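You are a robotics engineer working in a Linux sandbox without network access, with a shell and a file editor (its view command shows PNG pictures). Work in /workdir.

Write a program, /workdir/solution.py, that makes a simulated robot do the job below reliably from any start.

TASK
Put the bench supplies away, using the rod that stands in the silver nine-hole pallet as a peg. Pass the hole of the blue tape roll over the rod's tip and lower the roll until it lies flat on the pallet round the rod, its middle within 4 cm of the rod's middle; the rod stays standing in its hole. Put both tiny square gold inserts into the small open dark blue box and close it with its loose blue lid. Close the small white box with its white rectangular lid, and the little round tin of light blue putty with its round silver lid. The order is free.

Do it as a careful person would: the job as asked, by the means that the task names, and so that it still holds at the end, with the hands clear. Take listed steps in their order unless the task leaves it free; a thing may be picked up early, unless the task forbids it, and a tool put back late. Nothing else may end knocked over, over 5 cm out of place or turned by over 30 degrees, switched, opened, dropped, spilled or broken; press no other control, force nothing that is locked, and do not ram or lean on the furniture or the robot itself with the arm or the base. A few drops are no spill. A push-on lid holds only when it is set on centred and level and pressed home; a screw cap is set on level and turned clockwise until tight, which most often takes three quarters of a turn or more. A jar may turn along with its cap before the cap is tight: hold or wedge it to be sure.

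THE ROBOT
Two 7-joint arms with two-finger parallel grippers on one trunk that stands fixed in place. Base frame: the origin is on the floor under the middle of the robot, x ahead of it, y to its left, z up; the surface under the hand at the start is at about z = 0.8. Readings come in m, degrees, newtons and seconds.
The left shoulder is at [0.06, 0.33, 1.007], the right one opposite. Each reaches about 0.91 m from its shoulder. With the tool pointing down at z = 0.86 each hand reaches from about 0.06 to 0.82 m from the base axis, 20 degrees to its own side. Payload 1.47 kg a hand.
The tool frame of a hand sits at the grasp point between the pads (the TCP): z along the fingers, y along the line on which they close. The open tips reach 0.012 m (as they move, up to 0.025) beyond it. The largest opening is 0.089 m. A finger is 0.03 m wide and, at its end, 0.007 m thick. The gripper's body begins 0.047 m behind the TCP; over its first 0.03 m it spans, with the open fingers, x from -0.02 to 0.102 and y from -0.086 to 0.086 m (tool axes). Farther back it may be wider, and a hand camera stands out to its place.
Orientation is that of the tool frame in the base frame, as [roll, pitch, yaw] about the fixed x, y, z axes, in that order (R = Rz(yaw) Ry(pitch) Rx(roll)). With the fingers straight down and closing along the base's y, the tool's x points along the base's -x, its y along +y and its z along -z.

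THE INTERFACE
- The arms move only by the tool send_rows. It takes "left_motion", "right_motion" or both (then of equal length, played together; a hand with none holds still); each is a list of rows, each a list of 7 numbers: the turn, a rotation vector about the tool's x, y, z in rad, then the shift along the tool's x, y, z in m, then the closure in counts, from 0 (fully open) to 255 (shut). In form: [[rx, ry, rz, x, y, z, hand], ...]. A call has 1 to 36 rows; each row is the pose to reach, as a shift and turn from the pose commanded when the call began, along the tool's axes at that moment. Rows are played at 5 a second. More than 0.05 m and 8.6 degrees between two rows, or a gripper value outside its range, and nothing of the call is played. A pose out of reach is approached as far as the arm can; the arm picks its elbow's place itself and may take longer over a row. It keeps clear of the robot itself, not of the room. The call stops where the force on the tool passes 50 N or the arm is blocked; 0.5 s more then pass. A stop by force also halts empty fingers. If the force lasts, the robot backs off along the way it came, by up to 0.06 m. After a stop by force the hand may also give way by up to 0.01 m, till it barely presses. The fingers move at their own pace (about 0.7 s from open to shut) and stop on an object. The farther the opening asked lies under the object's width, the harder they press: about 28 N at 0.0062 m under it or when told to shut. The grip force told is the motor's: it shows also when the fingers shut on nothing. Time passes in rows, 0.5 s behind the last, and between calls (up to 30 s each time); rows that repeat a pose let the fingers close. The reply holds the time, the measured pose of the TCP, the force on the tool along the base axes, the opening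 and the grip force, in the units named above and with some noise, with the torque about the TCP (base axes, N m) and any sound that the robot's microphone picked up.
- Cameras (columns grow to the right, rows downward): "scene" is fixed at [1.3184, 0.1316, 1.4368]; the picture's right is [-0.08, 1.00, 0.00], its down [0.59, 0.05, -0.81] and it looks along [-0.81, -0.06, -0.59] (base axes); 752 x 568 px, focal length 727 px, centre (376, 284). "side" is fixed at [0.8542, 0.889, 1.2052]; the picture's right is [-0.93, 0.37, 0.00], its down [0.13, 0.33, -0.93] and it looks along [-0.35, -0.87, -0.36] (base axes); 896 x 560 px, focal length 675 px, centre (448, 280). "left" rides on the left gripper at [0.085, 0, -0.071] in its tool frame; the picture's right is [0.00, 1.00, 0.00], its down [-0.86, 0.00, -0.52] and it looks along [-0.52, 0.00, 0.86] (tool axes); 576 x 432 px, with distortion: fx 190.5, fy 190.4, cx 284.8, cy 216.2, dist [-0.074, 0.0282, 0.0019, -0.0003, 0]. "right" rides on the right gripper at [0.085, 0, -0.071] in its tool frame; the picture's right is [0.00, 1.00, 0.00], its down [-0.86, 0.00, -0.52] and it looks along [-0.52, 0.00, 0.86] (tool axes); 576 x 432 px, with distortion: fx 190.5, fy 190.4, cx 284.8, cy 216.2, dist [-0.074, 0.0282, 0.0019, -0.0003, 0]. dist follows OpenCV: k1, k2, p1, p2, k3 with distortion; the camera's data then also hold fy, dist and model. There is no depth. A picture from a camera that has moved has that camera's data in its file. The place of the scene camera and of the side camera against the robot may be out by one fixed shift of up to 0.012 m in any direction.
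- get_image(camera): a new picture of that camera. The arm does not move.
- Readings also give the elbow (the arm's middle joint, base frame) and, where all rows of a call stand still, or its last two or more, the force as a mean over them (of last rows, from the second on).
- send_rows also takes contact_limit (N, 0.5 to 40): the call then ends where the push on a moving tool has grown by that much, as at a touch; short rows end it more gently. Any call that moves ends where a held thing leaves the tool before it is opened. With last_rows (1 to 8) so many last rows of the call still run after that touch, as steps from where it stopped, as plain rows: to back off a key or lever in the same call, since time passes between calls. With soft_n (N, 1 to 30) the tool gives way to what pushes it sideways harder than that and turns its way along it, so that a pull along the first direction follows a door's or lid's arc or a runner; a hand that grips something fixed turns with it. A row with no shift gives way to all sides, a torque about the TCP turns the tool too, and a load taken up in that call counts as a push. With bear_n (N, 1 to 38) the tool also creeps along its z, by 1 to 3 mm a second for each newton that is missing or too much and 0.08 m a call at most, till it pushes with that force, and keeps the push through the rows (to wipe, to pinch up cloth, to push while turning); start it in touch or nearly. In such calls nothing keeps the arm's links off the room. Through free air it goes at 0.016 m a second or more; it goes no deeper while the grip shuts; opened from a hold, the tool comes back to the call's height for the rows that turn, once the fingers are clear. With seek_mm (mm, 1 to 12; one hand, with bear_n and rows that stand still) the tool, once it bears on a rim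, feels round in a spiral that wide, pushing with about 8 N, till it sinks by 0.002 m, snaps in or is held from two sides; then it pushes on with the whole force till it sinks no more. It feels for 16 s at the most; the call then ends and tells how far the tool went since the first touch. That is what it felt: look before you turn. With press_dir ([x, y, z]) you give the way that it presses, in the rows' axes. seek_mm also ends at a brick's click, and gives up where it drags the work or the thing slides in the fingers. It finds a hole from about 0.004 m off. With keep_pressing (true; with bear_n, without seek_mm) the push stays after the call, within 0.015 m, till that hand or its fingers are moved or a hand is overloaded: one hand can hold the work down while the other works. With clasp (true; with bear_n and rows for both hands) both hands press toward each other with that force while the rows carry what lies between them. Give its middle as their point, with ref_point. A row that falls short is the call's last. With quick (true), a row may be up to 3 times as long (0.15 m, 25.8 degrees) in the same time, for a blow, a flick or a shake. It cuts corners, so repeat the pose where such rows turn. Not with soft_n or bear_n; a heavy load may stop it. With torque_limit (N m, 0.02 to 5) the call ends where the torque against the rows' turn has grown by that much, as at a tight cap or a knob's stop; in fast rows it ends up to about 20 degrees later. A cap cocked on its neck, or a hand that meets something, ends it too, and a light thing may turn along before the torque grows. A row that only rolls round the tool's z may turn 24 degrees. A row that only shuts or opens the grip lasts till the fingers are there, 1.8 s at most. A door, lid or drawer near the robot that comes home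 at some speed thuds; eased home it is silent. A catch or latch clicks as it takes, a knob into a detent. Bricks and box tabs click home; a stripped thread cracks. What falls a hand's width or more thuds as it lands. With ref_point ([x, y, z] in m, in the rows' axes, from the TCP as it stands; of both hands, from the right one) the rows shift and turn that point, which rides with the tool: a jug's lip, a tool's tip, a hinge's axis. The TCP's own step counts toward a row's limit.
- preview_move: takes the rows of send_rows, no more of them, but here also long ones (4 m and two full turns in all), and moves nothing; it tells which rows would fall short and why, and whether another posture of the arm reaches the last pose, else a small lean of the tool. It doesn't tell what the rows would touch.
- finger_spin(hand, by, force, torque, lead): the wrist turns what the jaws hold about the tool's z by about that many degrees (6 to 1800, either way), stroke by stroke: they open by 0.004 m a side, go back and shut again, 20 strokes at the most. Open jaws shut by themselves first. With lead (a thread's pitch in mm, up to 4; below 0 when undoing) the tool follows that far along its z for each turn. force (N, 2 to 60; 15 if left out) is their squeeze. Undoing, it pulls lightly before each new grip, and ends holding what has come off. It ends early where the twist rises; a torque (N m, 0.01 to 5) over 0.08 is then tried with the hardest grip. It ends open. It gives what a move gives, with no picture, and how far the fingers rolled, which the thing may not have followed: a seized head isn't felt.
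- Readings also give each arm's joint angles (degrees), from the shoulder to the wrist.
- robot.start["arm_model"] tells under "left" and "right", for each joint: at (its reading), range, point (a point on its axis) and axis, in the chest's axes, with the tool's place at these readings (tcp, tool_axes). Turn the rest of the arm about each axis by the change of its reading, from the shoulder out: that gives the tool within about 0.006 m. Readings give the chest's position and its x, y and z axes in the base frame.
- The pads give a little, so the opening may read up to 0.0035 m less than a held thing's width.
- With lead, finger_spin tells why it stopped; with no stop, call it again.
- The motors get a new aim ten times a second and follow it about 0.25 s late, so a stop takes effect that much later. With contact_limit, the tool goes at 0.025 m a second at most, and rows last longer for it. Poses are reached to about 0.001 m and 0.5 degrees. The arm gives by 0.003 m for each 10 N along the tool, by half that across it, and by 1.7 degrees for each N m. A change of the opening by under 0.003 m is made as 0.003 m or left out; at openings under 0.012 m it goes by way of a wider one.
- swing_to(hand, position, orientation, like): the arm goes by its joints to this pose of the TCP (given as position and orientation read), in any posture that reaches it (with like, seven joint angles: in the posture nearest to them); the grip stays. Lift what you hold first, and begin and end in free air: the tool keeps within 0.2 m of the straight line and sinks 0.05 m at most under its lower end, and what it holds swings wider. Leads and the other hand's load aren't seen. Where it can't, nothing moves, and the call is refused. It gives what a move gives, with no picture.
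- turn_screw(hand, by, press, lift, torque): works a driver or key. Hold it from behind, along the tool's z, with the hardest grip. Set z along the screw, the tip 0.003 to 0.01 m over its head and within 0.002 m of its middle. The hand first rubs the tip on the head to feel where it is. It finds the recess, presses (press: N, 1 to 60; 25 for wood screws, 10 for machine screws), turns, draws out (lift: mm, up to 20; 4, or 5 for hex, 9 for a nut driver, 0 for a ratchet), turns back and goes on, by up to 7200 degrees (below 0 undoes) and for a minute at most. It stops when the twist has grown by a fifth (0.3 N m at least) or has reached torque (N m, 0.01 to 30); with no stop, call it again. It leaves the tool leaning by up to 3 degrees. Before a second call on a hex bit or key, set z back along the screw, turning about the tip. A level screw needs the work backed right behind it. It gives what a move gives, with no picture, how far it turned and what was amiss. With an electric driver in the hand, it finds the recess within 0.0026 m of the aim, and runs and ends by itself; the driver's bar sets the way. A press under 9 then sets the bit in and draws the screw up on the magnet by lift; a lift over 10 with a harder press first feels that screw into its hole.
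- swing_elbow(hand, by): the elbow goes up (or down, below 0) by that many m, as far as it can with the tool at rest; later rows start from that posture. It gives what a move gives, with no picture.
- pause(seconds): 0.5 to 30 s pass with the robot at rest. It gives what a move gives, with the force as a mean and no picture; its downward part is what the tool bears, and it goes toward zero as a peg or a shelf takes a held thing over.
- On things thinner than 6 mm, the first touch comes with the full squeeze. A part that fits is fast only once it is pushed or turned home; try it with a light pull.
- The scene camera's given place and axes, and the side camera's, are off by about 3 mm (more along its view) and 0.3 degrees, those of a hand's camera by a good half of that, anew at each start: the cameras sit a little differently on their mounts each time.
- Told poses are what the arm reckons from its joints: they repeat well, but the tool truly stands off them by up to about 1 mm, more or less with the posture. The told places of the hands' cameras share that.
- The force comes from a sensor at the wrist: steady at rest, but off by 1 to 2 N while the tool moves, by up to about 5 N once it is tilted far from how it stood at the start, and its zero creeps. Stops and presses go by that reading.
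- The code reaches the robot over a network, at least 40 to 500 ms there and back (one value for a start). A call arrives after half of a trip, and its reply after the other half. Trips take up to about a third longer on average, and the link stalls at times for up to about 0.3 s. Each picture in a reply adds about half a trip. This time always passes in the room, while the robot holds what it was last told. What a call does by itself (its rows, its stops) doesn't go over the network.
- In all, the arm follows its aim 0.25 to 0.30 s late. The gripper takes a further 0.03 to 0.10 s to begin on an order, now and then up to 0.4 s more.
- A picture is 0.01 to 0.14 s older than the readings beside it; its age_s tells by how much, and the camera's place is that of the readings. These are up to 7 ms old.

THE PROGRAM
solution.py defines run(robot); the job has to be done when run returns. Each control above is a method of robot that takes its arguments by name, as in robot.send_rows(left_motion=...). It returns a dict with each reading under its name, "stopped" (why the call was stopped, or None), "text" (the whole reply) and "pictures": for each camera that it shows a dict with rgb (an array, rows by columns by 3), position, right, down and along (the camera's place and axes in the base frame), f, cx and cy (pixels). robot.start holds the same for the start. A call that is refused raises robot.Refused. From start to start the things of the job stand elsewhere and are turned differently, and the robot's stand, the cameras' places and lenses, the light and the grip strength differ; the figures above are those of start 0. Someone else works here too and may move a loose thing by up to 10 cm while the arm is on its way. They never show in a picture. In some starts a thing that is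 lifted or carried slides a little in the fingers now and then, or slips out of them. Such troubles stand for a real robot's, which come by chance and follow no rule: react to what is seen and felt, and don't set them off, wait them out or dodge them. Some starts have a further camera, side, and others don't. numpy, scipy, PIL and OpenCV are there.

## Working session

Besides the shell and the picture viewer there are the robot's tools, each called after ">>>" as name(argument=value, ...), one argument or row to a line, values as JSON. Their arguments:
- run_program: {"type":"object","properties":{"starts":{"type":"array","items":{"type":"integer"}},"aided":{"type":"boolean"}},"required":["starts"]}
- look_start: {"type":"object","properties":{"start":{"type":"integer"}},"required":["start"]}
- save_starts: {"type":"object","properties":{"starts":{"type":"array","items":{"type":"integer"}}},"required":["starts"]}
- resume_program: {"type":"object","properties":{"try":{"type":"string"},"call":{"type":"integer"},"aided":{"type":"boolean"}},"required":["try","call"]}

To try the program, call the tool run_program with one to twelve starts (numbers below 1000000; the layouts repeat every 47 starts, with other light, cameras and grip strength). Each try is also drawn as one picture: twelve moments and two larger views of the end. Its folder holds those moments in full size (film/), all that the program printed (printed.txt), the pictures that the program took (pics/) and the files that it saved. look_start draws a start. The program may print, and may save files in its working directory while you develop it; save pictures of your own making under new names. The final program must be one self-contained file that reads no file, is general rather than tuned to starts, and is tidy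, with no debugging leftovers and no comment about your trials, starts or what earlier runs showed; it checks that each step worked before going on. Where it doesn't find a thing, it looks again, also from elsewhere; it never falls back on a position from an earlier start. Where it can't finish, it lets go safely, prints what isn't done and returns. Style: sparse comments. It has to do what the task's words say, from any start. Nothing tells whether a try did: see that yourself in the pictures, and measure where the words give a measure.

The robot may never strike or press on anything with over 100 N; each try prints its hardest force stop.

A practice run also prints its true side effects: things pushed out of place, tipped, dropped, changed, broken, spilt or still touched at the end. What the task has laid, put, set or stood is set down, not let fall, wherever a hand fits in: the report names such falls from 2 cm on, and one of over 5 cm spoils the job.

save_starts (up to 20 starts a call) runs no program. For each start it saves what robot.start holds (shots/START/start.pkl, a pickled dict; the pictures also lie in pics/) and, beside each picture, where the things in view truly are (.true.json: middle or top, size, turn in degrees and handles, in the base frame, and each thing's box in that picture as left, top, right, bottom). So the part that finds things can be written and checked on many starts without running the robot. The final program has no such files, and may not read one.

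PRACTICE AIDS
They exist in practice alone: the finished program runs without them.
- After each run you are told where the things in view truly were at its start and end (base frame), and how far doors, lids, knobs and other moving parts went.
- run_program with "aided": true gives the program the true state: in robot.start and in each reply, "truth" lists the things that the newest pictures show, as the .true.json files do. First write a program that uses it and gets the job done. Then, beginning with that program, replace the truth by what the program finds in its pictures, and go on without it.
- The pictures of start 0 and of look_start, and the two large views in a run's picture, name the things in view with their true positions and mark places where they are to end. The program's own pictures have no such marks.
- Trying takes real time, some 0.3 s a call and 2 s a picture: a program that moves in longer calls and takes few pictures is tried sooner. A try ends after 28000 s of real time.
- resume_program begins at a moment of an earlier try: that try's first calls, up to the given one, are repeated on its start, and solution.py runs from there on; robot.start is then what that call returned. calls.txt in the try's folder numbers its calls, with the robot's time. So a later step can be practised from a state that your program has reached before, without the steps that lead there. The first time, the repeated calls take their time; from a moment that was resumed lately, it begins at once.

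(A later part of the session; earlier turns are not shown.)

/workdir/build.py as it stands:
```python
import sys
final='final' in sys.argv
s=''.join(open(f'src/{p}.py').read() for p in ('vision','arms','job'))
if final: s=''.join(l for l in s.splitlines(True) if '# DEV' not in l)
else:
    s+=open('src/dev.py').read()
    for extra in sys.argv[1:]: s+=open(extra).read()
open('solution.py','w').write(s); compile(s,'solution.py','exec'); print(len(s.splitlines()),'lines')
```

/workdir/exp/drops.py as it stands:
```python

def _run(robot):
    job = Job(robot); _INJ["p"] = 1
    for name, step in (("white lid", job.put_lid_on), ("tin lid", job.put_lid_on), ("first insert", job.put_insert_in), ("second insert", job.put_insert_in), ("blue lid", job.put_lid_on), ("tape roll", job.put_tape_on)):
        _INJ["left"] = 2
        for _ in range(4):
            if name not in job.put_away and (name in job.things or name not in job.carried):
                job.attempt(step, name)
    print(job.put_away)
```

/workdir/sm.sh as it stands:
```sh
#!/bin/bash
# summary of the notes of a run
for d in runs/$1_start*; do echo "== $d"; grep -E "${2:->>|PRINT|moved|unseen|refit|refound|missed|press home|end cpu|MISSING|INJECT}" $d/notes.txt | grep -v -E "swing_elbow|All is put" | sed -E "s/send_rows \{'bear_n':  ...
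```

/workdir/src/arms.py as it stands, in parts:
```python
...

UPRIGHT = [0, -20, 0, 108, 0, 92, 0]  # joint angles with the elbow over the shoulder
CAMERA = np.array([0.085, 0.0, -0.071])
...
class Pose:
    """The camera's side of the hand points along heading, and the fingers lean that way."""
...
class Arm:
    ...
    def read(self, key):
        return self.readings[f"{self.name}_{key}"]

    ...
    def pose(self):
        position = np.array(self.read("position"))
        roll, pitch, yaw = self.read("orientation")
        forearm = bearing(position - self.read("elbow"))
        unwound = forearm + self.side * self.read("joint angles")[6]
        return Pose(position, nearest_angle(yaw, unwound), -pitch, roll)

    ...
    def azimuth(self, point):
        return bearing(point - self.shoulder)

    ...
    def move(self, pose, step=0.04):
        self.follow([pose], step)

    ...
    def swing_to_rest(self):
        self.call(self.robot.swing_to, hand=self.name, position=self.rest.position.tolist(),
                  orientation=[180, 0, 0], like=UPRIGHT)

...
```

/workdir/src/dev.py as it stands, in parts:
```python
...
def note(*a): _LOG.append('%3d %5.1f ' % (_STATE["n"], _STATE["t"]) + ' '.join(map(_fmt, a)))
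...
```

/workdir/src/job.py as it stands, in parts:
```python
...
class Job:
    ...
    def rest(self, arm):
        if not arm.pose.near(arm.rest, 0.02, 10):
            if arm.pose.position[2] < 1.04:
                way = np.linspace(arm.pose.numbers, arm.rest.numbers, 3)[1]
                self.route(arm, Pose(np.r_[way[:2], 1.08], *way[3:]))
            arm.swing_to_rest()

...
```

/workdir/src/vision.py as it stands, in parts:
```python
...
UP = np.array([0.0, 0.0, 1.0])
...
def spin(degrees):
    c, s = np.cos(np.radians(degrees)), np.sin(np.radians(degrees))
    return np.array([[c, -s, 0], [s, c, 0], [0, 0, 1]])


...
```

```bash
cd /workdir
cp -r src src_v1; cat > exp/lean.py <<'E'

def _run(robot):
    job = Job(robot); arm = job.arms[1]
    job.rest(job.arms[0])
    def P(d, az, tw, lean): return Pose(arm.shoulder * [1, 1, 0] + spin(az)[:, 0] * d + UP * 0.98, az + tw, lean)
    for seq in ([(0.55, -10, 0, 0), (0.55, -10, 0, 58), (0.43, -15, 0, -54)], [(0.6, -20, 30, 0), (0.6, -20, 30, 58), (0.45, -15, 30, -54)],
                [(0.55, -15, 90, 0), (0.55, -15, 90, 58), (0.5, -15, 90, -54)], [(0.55, -15, -90, 0), (0.55, -15, -90, 58), (0.5, -15, -90, -54)],
                [(0.5, -20, -50, 0), (0.5, -20, -50, 58), (0.5, -20, 70, -54)], [(0.7, -20, 10, 10), (0.7, -20, 10, 58), (0.55, -20, 110, -54)]):
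        arm.swing_to_rest()
        for a in seq:
            try: arm.move(P(*a))
            except Trouble as t: note('trouble')
            e = (arm.read('elbow') - arm.shoulder) @ spin(arm.azimuth(arm.pose.wrist))
            note(a.__repr__(), 'off %.0f %.0f' % (1000 * np.linalg.norm(arm.pose.position - P(*a).position), arm.pose.lean - a[3]), 'elbow side %.2f y %.2f' % (e[1], arm.read('elbow')[1]), repr([round(x) for x in arm.read('joint angles')]))
        arm.move(Pose(arm.pose.position + 0.05 * UP, arm.pose.heading, 0))
E
python3 build.py exp/lean.py
```

```text
1425 lines
```

>>> run_program(
  starts=[19],
  aided=true,
)

```text
start 19: the program ran to its end; ended at 96 s after 32 calls; force stops 0; side effects: none; picture: runs/015_start19/film.png
truly, at the start (base frame, m): masking tape middle [0.668, -0.013, 0.812], turned 93.0 degrees; aluminium rod pallet middle [0.591, -0.234, 0.833], turned -61.0 degrees; square carbide insert middle [0.749, 0.133, 0.802], turned 113.0 degrees; insert box middle [0.659, 0.314, 0.823], turned -58.0 degrees; square carbide insert middle [0.714, 0.275, 0.802], turned -114.0 degrees; label box middle [0.561, 0.083, 0.822], turned -129.0 degrees; putty tin middle [0.534, -0.049, 0.806], turned 164.0 degrees; carbide rod blank middle [0.536, -0.221, 0.894], turned -61.0 degrees; putty tin lid middle [0.42, -0.014, 0.803], turned 180.0 degrees; insert box lid middle [0.42, 0.246, 0.806], turned 180.0 degrees; felt oiling block middle [0.44, 0.45, 0.812], turned -165.0 degrees; label box lid middle [0.42, 0.116, 0.806], turned 180.0 degrees; rubber stamp middle [0.45, 0.6, 0.839], turned -100.0 degrees
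truly, at the end (base frame, m): masking tape middle [0.668, -0.013, 0.812], turned 93.0 degrees; aluminium rod pallet middle [0.591, -0.234, 0.833], turned -61.0 degrees; square carbide insert middle [0.749, 0.133, 0.802], turned 113.0 degrees; insert box middle [0.659, 0.314, 0.823], turned -58.0 degrees; square carbide insert middle [0.714, 0.275, 0.802], turned -114.0 degrees; label box middle [0.561, 0.083, 0.822], turned -129.0 degrees; putty tin middle [0.534, -0.049, 0.806], turned 164.0 degrees; label box lid middle [0.42, 0.116, 0.806], turned 180.0 degrees; insert box lid middle [0.42, 0.246, 0.806], turned 180.0 degrees; carbide rod blank middle [0.536, -0.221, 0.894], turned -61.0 degrees; ruby tipped master pin middle [0.43, -0.43, 0.852], turned 180.0 degrees; putty tin lid middle [0.42, -0.014, 0.803], turned 180.0 degrees; master pin stand middle [0.43, -0.43, 0.82], turned 180.0 degrees; machine hatch door middle [0.44, -0.596, 1.366], slid to 0.0 (shut 0.0, open 0.37); steel setting block middle [0.832, -0.016, 0.811], turned 180.0 degrees; felt oiling block middle [0.44, 0.45, 0.812], turned -165.0 degrees
truly, parts that move: machine hatch door slides from 0 (shut) to 370 (open) mm: 0 at the start, 0 to 0 on the way, 0 at the end; measuring spindle turns from 0 (shut) to 360 (open) degrees: 0 at the start, 0 to 0 on the way, 0 at the end; station power selector turns from 0 (shut) to 60 (open) degrees: 60 at the start, 60 to 60 on the way, 60 at the end
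```

```bash
cd /workdir && cut -c1-200 runs/015_start19/notes.txt
```

```text
  3   9.8 (0.55, -10, 0, 0) off 1 -0 elbow side 0.01 y 0.31 [6, 15, 5, 95, -2, 70, 1]
  4  12.2 (0.55, -10, 0, 58) off 1 0 elbow side -0.00 y 0.32 [10, 1, 0, 148, 0, -27, 0]
  5  16.1 (0.43, -15, 0, -54) off 1 0 elbow side -0.00 y 0.27 [16, 42, -2, 62, 1, 130, 0]
  8  23.2 (0.6, -20, 30, 0) off 1 0 elbow side 0.02 y 0.29 [12, 26, 11, 81, -5, 74, 33]
  9  25.8 (0.6, -20, 30, 58) off 0 -0 elbow side 0.01 y 0.29 [25, 6, 0, 122, -92, 30, 113]
 10  29.6 (0.45, -15, 30, -54) off 2 0 elbow side 0.01 y 0.32 [3, 41, 2, 64, 19, 126, 24]
 13  37.9 (0.55, -15, 90, 0) off 2 0 elbow side 0.01 y 0.31 [5, 15, 12, 96, -4, 69, 92]
 14  40.4 (0.55, -15, 90, 58) off 1 -0 elbow side 0.01 y 0.23 [31, 28, 7, 91, -55, 92, 126]
 15  44.2 (0.5, -15, 90, -54) off 1 0 elbow side 0.01 y 0.35 [-13, 17, 7, 104, 47, 86, 54]
 18  52.9 (0.55, -15, -90, 0) off 1 -0 elbow side 0.00 y 0.30 [13, 15, 3, 96, -1, 69, -89]
 19  55.4 (0.55, -15, -90, 58) off 1 0 elbow side 0.01 y 0.36 [-12, 28, 8, 90, 50, 89, -123]
 20  59.3 (0.5, -15, -90, -54) off 0 0 elbow side 0.01 y 0.26 [30, 18, 8, 103, -51, 89, -52]
 23  67.0 (0.5, -20, -50, 0) off 1 -0 elbow side 0.00 y 0.31 [12, 6, 8, 108, -1, 67, -49]
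 24  69.4 (0.5, -20, -50, 58) off 1 0 elbow side -0.00 y 0.33 [7, -4, -4, 134, 76, 54, -119]
 26  75.3 (0.5, -20, 70, -54) off 1 0 elbow side 0.03 y 0.36 [-13, 31, 19, 85, 33, 99, 52]
 29  84.6 (0.7, -20, 10, 10) off 3 0 elbow side 0.01 y 0.26 [15, 42, 10, 58, -9, 71, 14]
 30  87.6 (0.7, -20, 10, 58) off 2 0 elbow side -0.07 y 0.19 [58, 33, -51, 109, -47, -16, 68]
 31  93.2 (0.55, -20, 110, -54) off 1 -0 elbow side -0.01 y 0.32 [9, 14, -9, 110, 61, 72, 62]
 32  95.6 end cpu .1786 elbow -.3330
```

```bash
cd /workdir && python3 build.py && wc -l solution.py && cat src/vision.py
```

```text
1410 lines
1410 solution.py
"""Put the bench supplies away: tape roll on the rod, inserts in their box, three lids on."""
from contextlib import suppress
from dataclasses import dataclass, replace
from functools import cached_property, lru_cache, partial
from itertools import cycle, product

import cv2
import numpy as np
from scipy import ndimage
from scipy.spatial.transform import Rotation

BENCH = 0.8
UP = np.array([0.0, 0.0, 1.0])


# ---------------------------------------------------------------- geometry

def rotation(vector):
    return Rotation.from_rotvec(vector).as_matrix()


def rotation_vector(R):
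    return Rotation.from_matrix(R).as_rotvec()


def spin(degrees):
    c, s = np.cos(np.radians(degrees)), np.sin(np.radians(degrees))
    return np.array([[c, -s, 0], [s, c, 0], [0, 0, 1]])


def bearing(v):
    return np.degrees(np.arctan2(v[1], v[0]))


def nearest_angle(angle, to, period=360):
    return to + (angle - to + period / 2) % period - period / 2


def apart(a, b):
    return np.hypot(a[0] - b[0], a[1] - b[1])


def ramp(x, low, high):
    return np.clip((x - low) / (high - low), 0, 1)


def rectangle(width, length):
    return np.array([[1, 1], [-1, 1], [-1, -1], [1, -1]]) * [width / 2, length / 2]


def circle(diameter, corners=48):
    a = np.arange(corners) * 2 * np.pi / corners
    return np.c_[np.cos(a), np.sin(a)] * diameter / 2


def raised(polygon, z):
    return np.c_[polygon, np.full(len(polygon), z)]


# ---------------------------------------------------------------- the things

@dataclass(frozen=True, eq=False)
class Kind:
    size: tuple
    tint: str
    period: int = 0     # the turn after which it looks the same; 0 if round
    wall: float = 0     # of a thing that is open at the top
    solid: bool = True  # whether its whole silhouette shows in its tint
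    loops: tuple = ()   # further edges as (polygon, depth under the top), the tint to their left
    sure: tuple = (0.6, 0.5)  # the least share of edges and of tint that a sighting needs

    @property
    def footprint(self):
        return rectangle(*self.size[:2]) if self.period else circle(self.size[0])


HOLES = np.array(list(product((-0.042, 0, 0.042), repeat=2)))
CORNERS = circle(0.03, 16) @ spin(11.25)[:2, :2]
PLATE = [CORNERS + 0.0553 * np.sign(CORNERS), *(circle(0.017, 8)[::-1] + hole for hole in HOLES)]

PALLET = Kind((0.14, 0.14, 0.065), "white", 90, solid=False, sure=(0.48, 0),
              loops=tuple((polygon, 0) for polygon in PLATE))
ROD = Kind((0.01, 0.01, 0.08), "white")
TAPE = Kind((0.112, 0.112, 0.025), "azure", wall=0.019, loops=((circle(0.082)[::-1], 0),))
BLUE_BOX = Kind((0.031, 0.047, 0.047), "navy", 180, 0.002,
                loops=((rectangle(0.027, 0.043)[::-1], 0),))
WHITE_BOX = Kind((0.031, 0.053, 0.044), "white", 180, 0.002,
                 loops=((rectangle(0.027, 0.049)[::-1], 0),))
TIN = Kind((0.038, 0.038, 0.011), "cyan", solid=False, loops=((circle(0.0385), 0),))
BLUE_LID = Kind((0.035, 0.051, 0.012), "navy", 180)
WHITE_LID = Kind((0.035, 0.057, 0.012), "white", 180)
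TIN_LID = Kind((0.046, 0.046, 0.0064), "white", solid=False, sure=(0.56, 0.1),
               loops=((circle(0.0456), 0.002), (circle(0.032, 32), 0)))
INSERT = Kind((0.0127, 0.0127, 0.0048), "gold", 90, solid=False, sure=(0.82, 0),
              loops=((rectangle(0.0124, 0.0124), 0),))

KINDS = {"pallet": PALLET, "tape roll": TAPE, "white box": WHITE_BOX, "blue box": BLUE_BOX,
         "putty tin": TIN, "white lid": WHITE_LID, "blue lid": BLUE_LID, "tin lid": TIN_LID,
         "first insert": INSERT, "second insert": INSERT}


@dataclass(frozen=True, eq=False)
class Thing:
    kind: Kind
    middle: np.ndarray
    axes: np.ndarray
    match: float = 0.0

    @classmethod
    def resting(cls, kind, xy, yaw=0.0, on=BENCH):
        return cls(kind, np.array([xy[0], xy[1], on + kind.size[2] / 2]), spin(yaw))

    @property
    def yaw(self):
        return bearing(self.axes[:, 0])

    @cached_property
    def corners(self):
        outline, half = self.kind.footprint, self.kind.size[2] / 2
        return np.r_[raised(outline, half), raised(outline, -half)] @ self.axes.T + self.middle

    @property
    def top(self):
        return self.corners[:, 2].max()

    @property
    def bottom(self):
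        return self.corners[:, 2].min()

    def aside(self, points):
        """Level distance of points from the thing, below zero over or under it."""
        size = self.kind.size
        offset = abs((points - self.middle) @ spin(self.yaw)[:, :2])
        if self.kind.period:
            x, y = offset[..., 0] - size[0] / 2, offset[..., 1] - size[1] / 2
            distance = np.where((x > 0) & (y > 0), np.hypot(x, y), np.maximum(x, y))
        else:
            distance = np.hypot(offset[..., 0], offset[..., 1]) - size[0] / 2
        return np.maximum(distance, -distance - self.kind.wall) if self.kind.wall else distance

    def edges(self, eye, spacing=0.002):
        """Points and directions of the edges that show from the eye."""
        half = self.kind.size[2] / 2
        eye = (eye - self.middle) @ self.axes
        loops = [raised(polygon, half - depth) for polygon, depth in self.kind.loops]
        lines = [np.stack([loop, np.roll(loop, -1, 0)], 1) for loop in loops]
        if self.kind.solid:
            a = self.kind.footprint
            b = np.roll(a, -1, 0)
            side = (((b - a)[:, ::-1] * [1, -1] * (eye[:2] - a)).sum(1) > 0).astype(int)
            for p, q, sense in ((raised(a, half), raised(b, half), int(eye[2] > half) - side),
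                                (raised(a, -half), raised(b, -half), side - int(eye[2] < -half)),
                                (raised(a, half), raised(a, -half), side - np.roll(side, 1))):
                lines += [np.stack([p, q], 1)[sense > 0], np.stack([q, p], 1)[sense < 0]]
        start, end = np.concatenate(lines).transpose(1, 0, 2)
        length = np.linalg.norm(end - start, axis=1)
        count = np.maximum(np.round(length / spacing).astype(int) - 1, 1)
        line = np.repeat(np.arange(len(count)), count)
        share = (np.arange(len(line)) - (np.cumsum(count) - count)[line] + 1) / (count[line] + 1)
        points = start[line] + (end - start)[line] * share[:, None]
        directions = ((end - start) / length[:, None])[line]
        return points @ self.axes.T + self.middle, directions @ self.axes.T


# ---------------------------------------------------------------- the gripper's shape

def finger_reach(gap):
    """How far the tips stand beyond the TCP; they swing on 55 mm links."""
    return np.sqrt(0.055 ** 2 - (gap / 2 - 0.009) ** 2) - 0.03


def gripper_blocks(gap):
    """Lowest and highest corner of each block in the tool frame: fingers, palm, the rest."""
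    tip, pad = finger_reach(gap), gap / 2
    finger = np.array([[[-0.016, pad, tip - 0.042], [0.016, pad + 0.007, tip]],
                       [[-0.009, pad, tip - 0.042], [0.009, pad + 0.013, tip - 0.008]],
                       [[-0.016, pad, tip - 0.06], [0.016, pad + 0.02, tip - 0.034]],
                       [[-0.012, pad, tip - 0.075], [0.012, pad + 0.042, tip - 0.048]]])
    body = np.array([[[-0.022, -0.055, -0.077], [0.022, 0.055, -0.047]],
                     [[-0.042, -0.055, -0.15], [0.042, 0.055, -0.077]],
                     [[0.04, -0.017, -0.11], [0.105, 0.017, -0.06]],
                     [[-0.065, -0.018, -0.125], [-0.03, 0.018, -0.078]],
                     [[-0.125, -0.055, -0.3], [0.05, 0.055, -0.195]]])
    return np.r_[finger, finger * [1, -1, 1], body]


@lru_cache(maxsize=None)
def gripper_points(gap, spacing=0.011):
    """Points on the faces of the gripper that can come lowest."""
    points = []
    for low, high in gripper_blocks(gap):
        step = spacing / 5 if high[2] == finger_reach(gap) else spacing
        counts = np.ceil(abs(high - low) / step).astype(int) + 1
        grid = np.array(list(product(*map(np.linspace, low, high, counts))))
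        points.append(grid[(grid[:, 0] == low[0]) | (grid[:, 2] == high[2])])
    return np.concatenate(points)


def clearance(points, things):
    return min((np.maximum(thing.aside(points), points[:, 2] - thing.top).min()
                for thing in things), default=1.0)


def lift_needed(points, things, margin, floor=BENCH, over=None):
    """How far the points must rise to stay over the floor and a margin away from the things."""
    level = np.full(points.shape[:-1], floor)
    for thing in things:
        near = thing.aside(points) < margin
        level[near] = np.maximum(level[near], thing.top + (over or margin))
    return (level - points[..., 2]).max(-1)


# ---------------------------------------------------------------- seeing

EDGE_COLOURS = {"white": (0.33, 0.33, 0.33), "navy": (-0.8, -0.8, 1.6), "azure": (-1.2, 0, 1.2),
                "cyan": (0, 0.5, 0.5), "gold": (1.0, 0.5, -0.9)}


class View:
    """A picture in units of the bench's grey, with the camera that took it."""

    def __init__(self, picture, mount=None):
        self.picture = picture
        self.on_hand = mount is not None
        self.mount = mount if self.on_hand else np.zeros(6)
        self.told_axes = np.array([picture["right"], picture["down"], picture["along"]]).T
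        rgb = np.asarray(picture["rgb"], np.float32)
        rows = len(rgb)
        part = rgb[:rows // 2] if self.on_hand else rgb[rows // 3:]
        part = part[::4, ::4].reshape(-1, 3)
        level = part.mean(1)
        grey = part[(np.ptp(part, axis=1) < 0.35 * level) & (level > 15) & (level < 140)]
        grey = np.median(grey, axis=0) if len(grey) > 50 else np.full(3, 70, np.float32)
        self.image = np.minimum(rgb / grey, 255 / grey.max())
        self.clear = np.zeros(rgb.shape[:2], np.float32)
        self.clear[3:-3, 3:-3] = 1
        self.cache = {}

    @property
    def eye(self):
        return self.picture["position"] + self.told_axes @ self.mount[:3]

    @property
    def axes(self):
        return self.told_axes @ rotation(self.mount[3:])

    def project(self, points):
        p = self.picture
        c = (points - self.eye) @ self.axes
        depth = np.maximum(c[..., 2], 0.3 * np.hypot(c[..., 0], c[..., 1]) + 1e-6)
        x, y = c[..., 0] / depth, c[..., 1] / depth
        k1, k2, p1, p2, k3 = p.get("dist", np.zeros(5))
        r2 = x * x + y * y
        s = 1 + r2 * (k1 + r2 * (k2 + r2 * k3))
        u = x * s + 2 * p1 * x * y + p2 * (r2 + 2 * x * x)
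        v = y * s + 2 * p2 * x * y + p1 * (r2 + 2 * y * y)
        return np.stack([p["f"] * u + p["cx"], p.get("fy", p["f"]) * v + p["cy"]], -1) - 0.5

    def hide(self, points):
        hull = cv2.convexHull(np.round(self.project(points)).astype(np.int32))
        cv2.fillConvexPoly(self.clear, hull, 0)

    def hide_thing(self, thing):
        corners = thing.middle + 1.08 * (thing.corners - thing.middle)
        if not thing.kind.wall:
            return self.hide(corners)
        inner = (thing.corners - thing.middle) @ thing.axes * [0.62, 0.62, 1]
        rims = np.r_[corners, inner @ thing.axes.T + thing.middle].reshape(4, -1, 3)
        for k in range(rims.shape[1]):
            self.hide(np.r_[rims[:, k - 1], rims[:, k]])

    def shows(self, points):
        return sample(self.clear, self.project(points))

    def channel(self, tint):
        if ("channel", tint) not in self.cache:
            self.cache["channel", tint] = self.image @ np.float32(EDGE_COLOURS[tint])
        return self.cache["channel", tint]

    def slopes(self, tint):
        if ("slopes", tint) not in self.cache:
            down, right = np.gradient(cv2.GaussianBlur(self.channel(tint), (0, 0), 0.8))
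            norm = np.sqrt(down ** 2 + right ** 2 + 0.12 ** 2)
            self.cache["slopes", tint] = np.dstack([right / norm, down / norm])
        return self.cache["slopes", tint]

    def tinted(self, tint):
        """How well each pixel has this colour, from 0 to 1."""
        if ("tinted", tint) not in self.cache:
            r, g, b = cv2.split(cv2.GaussianBlur(self.image, (0, 0), 0.7))
            most = np.maximum(np.maximum(r, g), b) + 0.15
            red, blue = (r - g) / most, (b - g) / most
            self.cache["tinted", tint] = {
                "white": lambda: ramp(np.minimum(r, b), 1.2, 2.2) * ramp(abs(red - blue), 0.3, 0.2),
                "navy": lambda: ramp(blue, 0.3, 0.45),
                "azure": lambda: ramp(blue, 0.15, 0.25) * ramp(blue, 0.52, 0.44) * ramp(b, 1, 1.5),
                "cyan": lambda: ramp(-red, 0.17, 0.25) * ramp(g, 1.2, 1.8),
                "gold": lambda: ramp(-blue, 0.12, 0.28) * ramp(-blue - 1.4 * red, 0, 0.08),
            }[tint]()
        return self.cache["tinted", tint]

    def tint_share(self, thing):
        kind = thing.kind
        ring = kind.footprint * (1 - kind.wall / kind.size[0] * 0.8 if kind.wall else 0.7)
        ring = raised(np.r_[ring, (ring + np.roll(ring, 1, 0)) / 2], kind.size[2] / 2)
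        points = ring @ thing.axes.T + thing.middle
        return np.average(sample(self.tinted(kind.tint), self.project(points)),
                          weights=self.shows(points) + 1e-6)

    def outline(self, thing, spacing=0.002):
        """The thing's edge points, their pixels, and the normals that lead out of its tint."""
        points, directions = thing.edges(self.eye, spacing)
        pixels, ahead = self.project(np.stack([points, points + 1e-4 * directions]))
        along = ahead - pixels
        along /= np.linalg.norm(along, axis=1, keepdims=True) + 1e-12
        return points, pixels, along[:, ::-1] * [-1, 1]


def sample(image, pixels):
    grid = pixels.astype(np.float32).reshape(-1, pixels.shape[-2], 2)
    values = cv2.remap(image, grid, None, cv2.INTER_LINEAR)
    return values.reshape(pixels.shape[:-1] + image.shape[2:])


def measure_edges(view, thing, span):
    """Offsets in pixels from the thing's outline to the picture's edges, and their Jacobian.

    Columns: shift and turn of the thing, swelling of its edges, shift and turn of the camera."""
    points, pixels, normals = view.outline(thing)
    shown = sample(view.clear, pixels) > 0.99
    if shown.sum() < 4:
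        return np.zeros(0), np.zeros(0), np.zeros((0, 13))
    points, pixels, normals = points[shown], pixels[shown], normals[shown]
    steps = np.arange(-span - 1.5, span + 1.6, 0.25)
    line = pixels[:, None] + steps[:, None] * normals[:, None]
    beside = (normals[:, ::-1] * [-1, 1])[:, None]
    profile = np.mean([sample(view.channel(thing.kind.tint), line + k * beside)
                       for k in (-0.8, 0, 0.8)], axis=0)
    drop = -4 * ndimage.gaussian_filter1d(profile, 2.2, axis=1, order=1, mode="nearest")
    peak = (drop > np.roll(drop, 1, 1)) & (drop >= np.roll(drop, -1, 1)) & (abs(steps) <= span)
    merit = peak * np.minimum(drop, 0.3 + 0.3 * drop) / (1 + (steps / span) ** 2)
    index, best = np.arange(len(drop)), np.clip(merit.argmax(1), 1, len(steps) - 2)
    before, at, after = (drop[index, best + k] for k in (-1, 0, 1))
    offset = steps[best] + 0.125 * (after - before) / np.maximum(2 * at - before - after, 1e-6)
    strength = ramp(at, 0.04, 0.16) * peak[index, best]
    moved = view.project(points + 1e-5 * np.eye(3)[:, None])
    pull = ((moved - pixels) * normals).sum(-1).T / 1e-5
    jacobian = np.c_[pull, np.cross(points - thing.middle, pull), np.ones(len(pull)),
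                     -pull @ view.axes, -np.cross(points - view.eye, pull) @ view.axes]
    return np.where(strength > 0, offset, 0), strength, jacobian


ON_BENCH = (0.02, 0.02, 0.0003, 1e-5, 1e-5, 0.5)


def refine(thing, views, give=ON_BENCH, frame=np.eye(3), spans=(6, 4, 3, 2, 2)):
    """Fit the pose to the edges; give is the expected error in each shift and turn of frame."""
    if not thing.kind.period:
        give = (*give[:5], 1e-5)
    both = np.kron(np.eye(2), frame)
    prior = np.eye(7) / 0.3 ** 2
    prior[:6, :6] = both @ np.diag(np.power(give, -2.0)) @ both.T
    state, fitted = np.zeros(7), thing
    for span in spans:
        offset, strength, jacobian = map(np.concatenate, zip(
            *(measure_edges(view, fitted, span) for view in views)))
        if len(offset) < 8:
            return replace(thing, match=0.0)
        jacobian, step = jacobian[:, :7], np.zeros(7)
        offset = offset - state[6]
        for scale in (0.7, 0.4, 0.25, 0.2):
            weight = strength / (1 + ((offset - jacobian @ step) / (scale * span)) ** 2) / 0.5 ** 2
            step = np.linalg.solve(jacobian.T * weight @ jacobian + prior,
                                   jacobian.T @ (weight * offset) - prior @ state)
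        state += step
        match = np.mean(strength * ramp(abs(offset - jacobian @ step), 1.6, 0.8))
        fitted = Thing(thing.kind, thing.middle + state[:3],
                       rotation(state[3:6]) @ thing.axes, match)
    return fitted


def refit_held(load, view, axes):
    """A gripped thing can slide along the pads and turn between them."""
    sag = 0.05 if load.kind is TAPE else 1e-5
    firm = refine(load, [view], (0.002, 0.002, 0.0003 + sag / 20, sag, 0.003, 1e-5), axes)
    stayed = np.linalg.norm(firm.middle - load.middle) < 0.0015 + sag / 10
    if stayed and firm.match > 0.9:
        return firm
    fits = [(firm.match + (0.08 if stayed else -0.03), firm)]
    for drop, turn in product((0, 0.004, 0.008, -0.004), (0, 0.2, -0.2, 0.4, -0.4)):
        guess = Thing(load.kind, load.middle - drop * UP, rotation(turn * axes[:, 1]) @ load.axes)
        fit = refine(guess, [view], (0.004, 0.002, 0.003, sag, 0.1, 1e-5), axes)
        fits.append((fit.match - 8 * abs(drop) - 0.25 * abs(fit.axes[2] - load.axes[2]).sum(), fit))
    best = max(fits, key=lambda pair: pair[0])[1]
    if best is not firm or best.match < 0.5: note("   refit", firm.match, stayed, "->", best.match, (best.middle - load.middle) @ axes, np.degrees(rotation_vector(best.axes @ load.axes.T) @ axes))  # DEV
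    return best if best.match > 0.42 else replace(load, match=0.0)


def colour_spots(kind, views, centre, radius, on, count):
    """Places where the views agree on a patch of the kind's colour and size."""
    cell = 0.003
    span = np.arange(-radius - 0.03, radius + 0.03, cell)
    x, y = np.meshgrid(centre[0] + span, centre[1] + span)
    plane = np.dstack([x, y, np.full_like(x, on + 0.8 * kind.size[2])])
    width = np.mean(kind.size[:2]) / cell
    total, weight = 0, 0.5
    for view in views:
        pixels = view.project(plane)
        shown = sample(view.clear, pixels) * (1 if view.on_hand else 0.5)
        patch = sample(view.tinted(kind.tint), pixels)
        if kind.wall:
            plug = cv2.getStructuringElement(cv2.MORPH_ELLIPSE, (int(kind.size[0] / cell) | 1,) * 2)
            patch = cv2.morphologyEx(patch * (shown > 0), cv2.MORPH_CLOSE, plug)
        total, weight = total + shown * patch, weight + shown
    mean = total / weight
    blob = cv2.GaussianBlur(mean, (0, 0), 0.3 * width) - cv2.GaussianBlur(mean, (0, 0), 0.7 * width)
    peak = (blob == ndimage.maximum_filter(blob, int(0.6 * width) + 3)) & (blob > 0.015)
    peak &= np.hypot(x - centre[0], y - centre[1]) < radius
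    return plane[peak][np.argsort(-blob[peak])[:count]]


def best_overlay(guess, views):
    """Slide and turn the guess to where its outline lies best on the edges of all views."""
    kind, cell = guess.kind, 0.002
    side = np.arange(-9, 10) * cell
    shifts = raised(np.array(list(product(side, side))), 0)
    turns = np.arange(0, kind.period or 1, np.clip(0.3 / kind.size[1], 3, 10))
    poses = [replace(guess, axes=spin(turn) @ guess.axes) for turn in turns]
    total, weight = np.zeros((len(poses), len(side), len(side))), 0.3
    for view in views:
        shown = view.shows(guess.corners).mean() * (1 if view.on_hand else 0.5)
        if shown < 0.3:
            continue
        slide = view.project(guess.middle + shifts) - view.project(guess.middle)
        scores = []
        for pose in poses:
            _, pixels, normals = view.outline(pose, max(0.003, kind.size[1] / 12))
            slopes = sample(view.slopes(kind.tint), pixels + slide[:, None])
            scores.append(slopes.reshape(len(slide), -1) @ -normals.ravel() / len(normals))
        scores = np.reshape(scores, total.shape)
        slack = 3 if view.on_hand else 13
        total += shown * (0.8 * ndimage.maximum_filter(scores, (1, slack, slack)) + 0.2 * scores)
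        weight += shown
    turn, shift = divmod(total.argmax(), len(shifts))
    return replace(poses[turn], middle=guess.middle + shifts[shift], match=total.max() / weight)


def search(kind, views, centre, radius, on=BENCH, count=6):
    """Candidates for a thing of this kind, the best first."""
    found = [best_overlay(Thing.resting(kind, spot, on=on), views)
             for spot in colour_spots(kind, views, centre, radius, on, count)]
    return sorted(found, key=lambda thing: -thing.match)


def confirm(guess, views, share=0.3):
    """The guess fitted in the nearest view that plainly shows that share of it, or None."""
    for view in sorted(views, key=lambda view: np.linalg.norm(view.eye - guess.middle)):
        if view.on_hand and apart(view.eye, guess.middle) < 0.33:
            fitted = refine(guess, [view])
            shown = sample(view.clear, view.outline(fitted)[1])
            edges, tint = guess.kind.sure
            if (shown.sum() > share * min(len(shown), 130)
                    and fitted.match > edges and view.tint_share(fitted) >= tint):
                return fitted
    return None


def gold_inside(box, view):
    """The share of the box's floor that shows gold."""
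    half = np.array(box.kind.size) / 2 - 0.004
    floor = np.array(list(product(*np.linspace(-half[:2], half[:2], 20).T, [0.002 - half[2]])))
    pixels = view.project(floor @ box.axes.T + box.middle)
    red, _, blue = sample(cv2.GaussianBlur(view.image, (0, 0), 1.2), pixels).T
    return np.mean(red > 0.9 * blue + 0.02)


MOUNT_GIVE = np.array([0.002] * 3 + [0.004] * 3)


def calibrate(mount, things, views):
    """Correct a hand camera's mount, in place, so that its views agree on where things lie."""
    things = list(things)
    give = np.r_[MOUNT_GIVE, np.tile([0.02, 0.02, 0.5, 0.3], len(things))]
    swell = np.zeros(len(things))
    for span in (5, 4, 3, 2, 2):
        offsets, weights, rows = [], [], []
        for (k, thing), view in product(enumerate(things), views):
            offset, strength, jacobian = measure_edges(view, thing, span)
            if len(offset) and strength.mean() > 0.6:
                row = np.zeros((len(offset), len(give)))
                row[:, :6] = jacobian[:, 7:]
                row[:, 6 + 4 * k:10 + 4 * k] = jacobian[:, [0, 1, 5, 6]]
                rows.append(row)
                offsets.append(offset - swell[k])
                weights.append(strength * min(1, 30 / len(offset)))
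        if not rows:
            break
        offset, strength, jacobian = map(np.concatenate, (offsets, weights, rows))
        step, known = np.zeros(len(give)), np.r_[mount, np.zeros(len(give) - 6)]
        for scale in (0.7, 0.4, 0.25, 0.2):
            weight = strength / (1 + ((offset - jacobian @ step) / (scale * span)) ** 2) / 0.5 ** 2
            step = np.linalg.solve(jacobian.T * weight @ jacobian + np.diag(give ** -2.0),
                                   jacobian.T @ (weight * offset) - known / give ** 2)
        mount += step[:6]
        for k, (x, y, turn, more) in enumerate(step[6:].reshape(-1, 4)):
            swell[k] += more
            things[k] = replace(things[k], middle=things[k].middle + [x, y, 0],
                                axes=rotation(turn * UP) @ things[k].axes)


def rod_in(pallet, hole):
    return Thing.resting(ROD, pallet.middle + pallet.axes[:, :2] @ hole, on=pallet.top)


def rod_contrast(rod, views):
    """How clearly the views show two upright edges where the rod would stand."""
    line = rod.middle + np.outer(np.linspace(-0.03, 0.035, 30), UP)
    total, weight = 0, 1
    for view in views:
        across = np.cross(rod.middle - view.eye, UP)
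        across /= np.linalg.norm(across)
        band = line + np.linspace(-0.009, 0.009, 19)[:, None, None] * across
        profile = np.log(sample(view.channel("white"), view.project(band)) + 0.3)
        steps = abs(ndimage.uniform_filter1d(profile[2:] - profile[:-2], 7, axis=1))
        both = np.minimum(steps[:7].max(0), steps[-7:].max(0))
        shown = view.shows(line) * min(np.linalg.norm(np.ptp(view.project(line), axis=0)), 40)
        total, weight = total + shown @ np.minimum(both, 0.5), weight + shown.sum()
    return total / weight / 0.5
```

```bash
cd /workdir && cat src/arms.py
```

```text
# ---------------------------------------------------------------- the arms

UPRIGHT = [0, -20, 0, 108, 0, 92, 0]  # joint angles with the elbow over the shoulder
CAMERA = np.array([0.085, 0.0, -0.071])
GAPS = (0, 0.008, 0.0141, 0.0189, 0.0368, 0.0541, 0.072, 0.0888)
CLOSURES = (255, 230, 215, 200, 150, 100, 50, 0)


class Trouble(Exception):
    """A step went wrong and has to be begun again."""


def tool_axes(heading, lean, roll=180.0):
    return Rotation.from_euler("xyz", [roll, -lean, heading], degrees=True).as_matrix()


@dataclass(frozen=True, eq=False)
class Pose:
    """The camera's side of the hand points along heading, and the fingers lean that way."""
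    position: np.ndarray
    heading: float
    lean: float
    roll: float = 180.0

    @classmethod
    def bringing(cls, offset, point, heading, lean):
        """The pose that brings a point of the tool frame to a point of the room."""
        return cls(point - tool_axes(heading, lean) @ offset, heading, lean)

    @cached_property
    def axes(self):
        return tool_axes(self.heading, self.lean, self.roll)

    @property
    def wrist(self):
        return self.position - 0.247 * self.axes[:, 2]

    @property
    def numbers(self):
        return np.r_[self.position, self.heading, self.lean]

    def shifted(self, by):
        return Pose(self.position + by, self.heading, self.lean)

    def lifted(self, by):
        return self.shifted(by * UP)

    def to_room(self, points):
        return points @ self.axes.T + self.position

    def carry(self, held):
        return replace(held, middle=self.to_room(held.middle), axes=self.axes @ held.axes)

    def take(self, thing):
        return replace(thing, middle=(thing.middle - self.position) @ self.axes,
                       axes=self.axes.T @ thing.axes)

    def steps_to(self, other, step):
        change = other.numbers - self.numbers
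        count = int(max(np.linalg.norm(change[:3]) / step, np.linalg.norm(change[3:]) / 7.8)) + 1
        rows = np.linspace(self.numbers, other.numbers, count + 1)[1:]
        return [Pose(row[:3], *row[3:]) for row in rows]

    def near(self, other, distance, angle):
        change = other.numbers - self.numbers
        return np.linalg.norm(change[:3]) < distance and np.linalg.norm(change[3:]) < angle


class Arm:
    def __init__(self, robot, readings, name):
        self.robot, self.readings, self.name = robot, readings, name
        self.side = 1 if name == "left" else -1
        self.shoulder = readings["chest position"] + np.array([0.06, 0.33 * self.side, 0])
        self.rest = Pose(np.array([0.42, 0.33 * self.side, 1.14]), 0, 0)
        self.rightmost = 0  # the azimuth up to which the room is known to be free
        self.mount = np.zeros(6)
        self.opening = GAPS[-1]
        self.held = None

    def read(self, key):
        return self.readings[f"{self.name}_{key}"]

    @property
    def pose(self):
        position = np.array(self.read("position"))
        roll, pitch, yaw = self.read("orientation")
        forearm = bearing(position - self.read("elbow"))
        unwound = forearm + self.side * self.read("joint angles")[6]
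        return Pose(position, nearest_angle(yaw, unwound), -pitch, roll)

    @property
    def gripping(self):
        return self.opening == 0 and self.read("finger_gap") > 0.003

    def azimuth(self, point):
        return bearing(point - self.shoulder)

    def stretch(self, pose):
        """Distance from the shoulder to the end of the forearm."""
        along, span = pose.axes[:, 2], pose.wrist - self.shoulder
        return np.hypot(span @ along, np.linalg.norm(np.cross(span, along)) - 0.076)

    def overhang(self, pose):
        """Degrees by which the forearm, which bows out to the right, leaves the free room."""
        return max(self.rightmost + 4 - self.azimuth(pose.wrist), 0)

    def strain(self, pose, limit=0.638):
        """A cost that grows toward the limits of the arm."""
        stretch, twist = self.stretch(pose), pose.heading - self.azimuth(pose.position)
        sway = np.sin(np.radians(pose.lean)) * np.sin(np.radians(twist))
        radius = apart(pose.wrist, self.shoulder)
        if not 0.19 < stretch < limit or radius < 0.22 or abs(twist) > 125 or abs(sway) > 0.45:
            return np.inf
        return (3 * ramp(stretch, 0.59, 0.64) ** 2 + 2 * ramp(radius, 0.34, 0.22) ** 2
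                + (twist / 110) ** 2 + (sway / 0.4) ** 2 + (self.overhang(pose) / 3) ** 2)

    def rows(self, poses):
        here, closure = self.pose, np.interp(self.opening, GAPS, CLOSURES)
        return [np.r_[rotation_vector(here.axes.T @ pose.axes),
                      (pose.position - here.position) @ here.axes, closure].tolist()
                for pose in poses]

    def call(self, control, **arguments):
        reply = control(**arguments)
        self.readings.update(reply)
        if self.held and not self.gripping:
            raise Trouble("it slipped from the fingers")
        return reply

    def send(self, poses, **guard):
        return self.call(self.robot.send_rows, **{f"{self.name}_motion": self.rows(poses)}, **guard)

    def follow(self, poses, step=0.04):
        """Go through free air."""
        way = [pose for a, b in zip([self.pose, *poses], poses) for pose in a.steps_to(b, step)]
        for k in range(0, len(way), 20):
            self.glide(way[k:k + 20], 0.04)
        if not self.pose.near(way[-1], 0.003, 2):
            self.glide(way[-1:], 0.015)

    def glide(self, way, slack):
        reply = self.send(self.pose.steps_to(way[0], 0.048) + way[1:])
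        if "leant on" in reply["text"] and self.overhang(self.pose):
            self.rightmost += 5
            raise Trouble(f"the {self.name} arm touched something")
        if reply["stopped"] or not self.pose.near(way[-1], slack, 6):
            raise Trouble(f"the {self.name} arm did not get there")

    def move(self, pose, step=0.04):
        self.follow([pose], step)

    def feel(self, pose, step=0.005, force=3.0):
        """Go toward the pose until something is touched; tells whether it was."""
        way = self.pose.steps_to(pose, step)
        return any(self.send(way[k:k + 36], contact_limit=force)["stopped"]
                   for k in range(0, len(way), 36))

    def press(self, force, **more):
        """Bear straight down; tells whether something snapped home."""
        here = self.pose
        reply = self.send([here] * 6, bear_n=force, press_dir=(-UP @ here.axes).tolist(), **more)
        push = max(self.read("wrist_force")[2], 0)
        eased = self.send([self.pose.lifted(0.0003 * push)])
        return "snap" in f"{reply.get('heard')} {eased.get('heard')}"

    def grip(self, opening):
        self.opening, self.held = opening, None
        self.send([self.pose] * 2)

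    def keep_elbow_up(self):
        elbow = (self.read("elbow") - self.shoulder) @ spin(self.azimuth(self.pose.position))
        if self.side * elbow[1] > 0.07:
            note("elbow", elbow)  # DEV
            with suppress(self.robot.Refused):
                self.call(self.robot.swing_elbow, hand=self.name, by=0.1)

    def swing_to_rest(self):
        self.call(self.robot.swing_to, hand=self.name, position=self.rest.position.tolist(),
                  orientation=[180, 0, 0], like=UPRIGHT)

    def picture(self):
        self.call(self.robot.pause, seconds=0.5)
        return View(self.robot.get_image(camera=self.name)["pictures"][self.name], self.mount)

    def look(self):
        """A view without the hand and its load; the load's seat in the hand is measured anew."""
        view, pose = self.picture(), self.pose
        if self.held:
            self.held = pose.take(refit_held(pose.carry(self.held), view, pose.axes))
            view.hide_thing(pose.carry(self.held))
        for block in gripper_blocks(self.read("finger_gap"))[:9]:
            view.hide(pose.to_room(np.array(list(product(*block.T)))))
        return view

    def body(self, spacing=0.011):
        """Points of the hand and its load in the tool frame."""
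        points = gripper_points(round(max(self.read("finger_gap"), self.opening), 3), spacing)
        return np.r_[points, self.held.corners] if self.held else points
```

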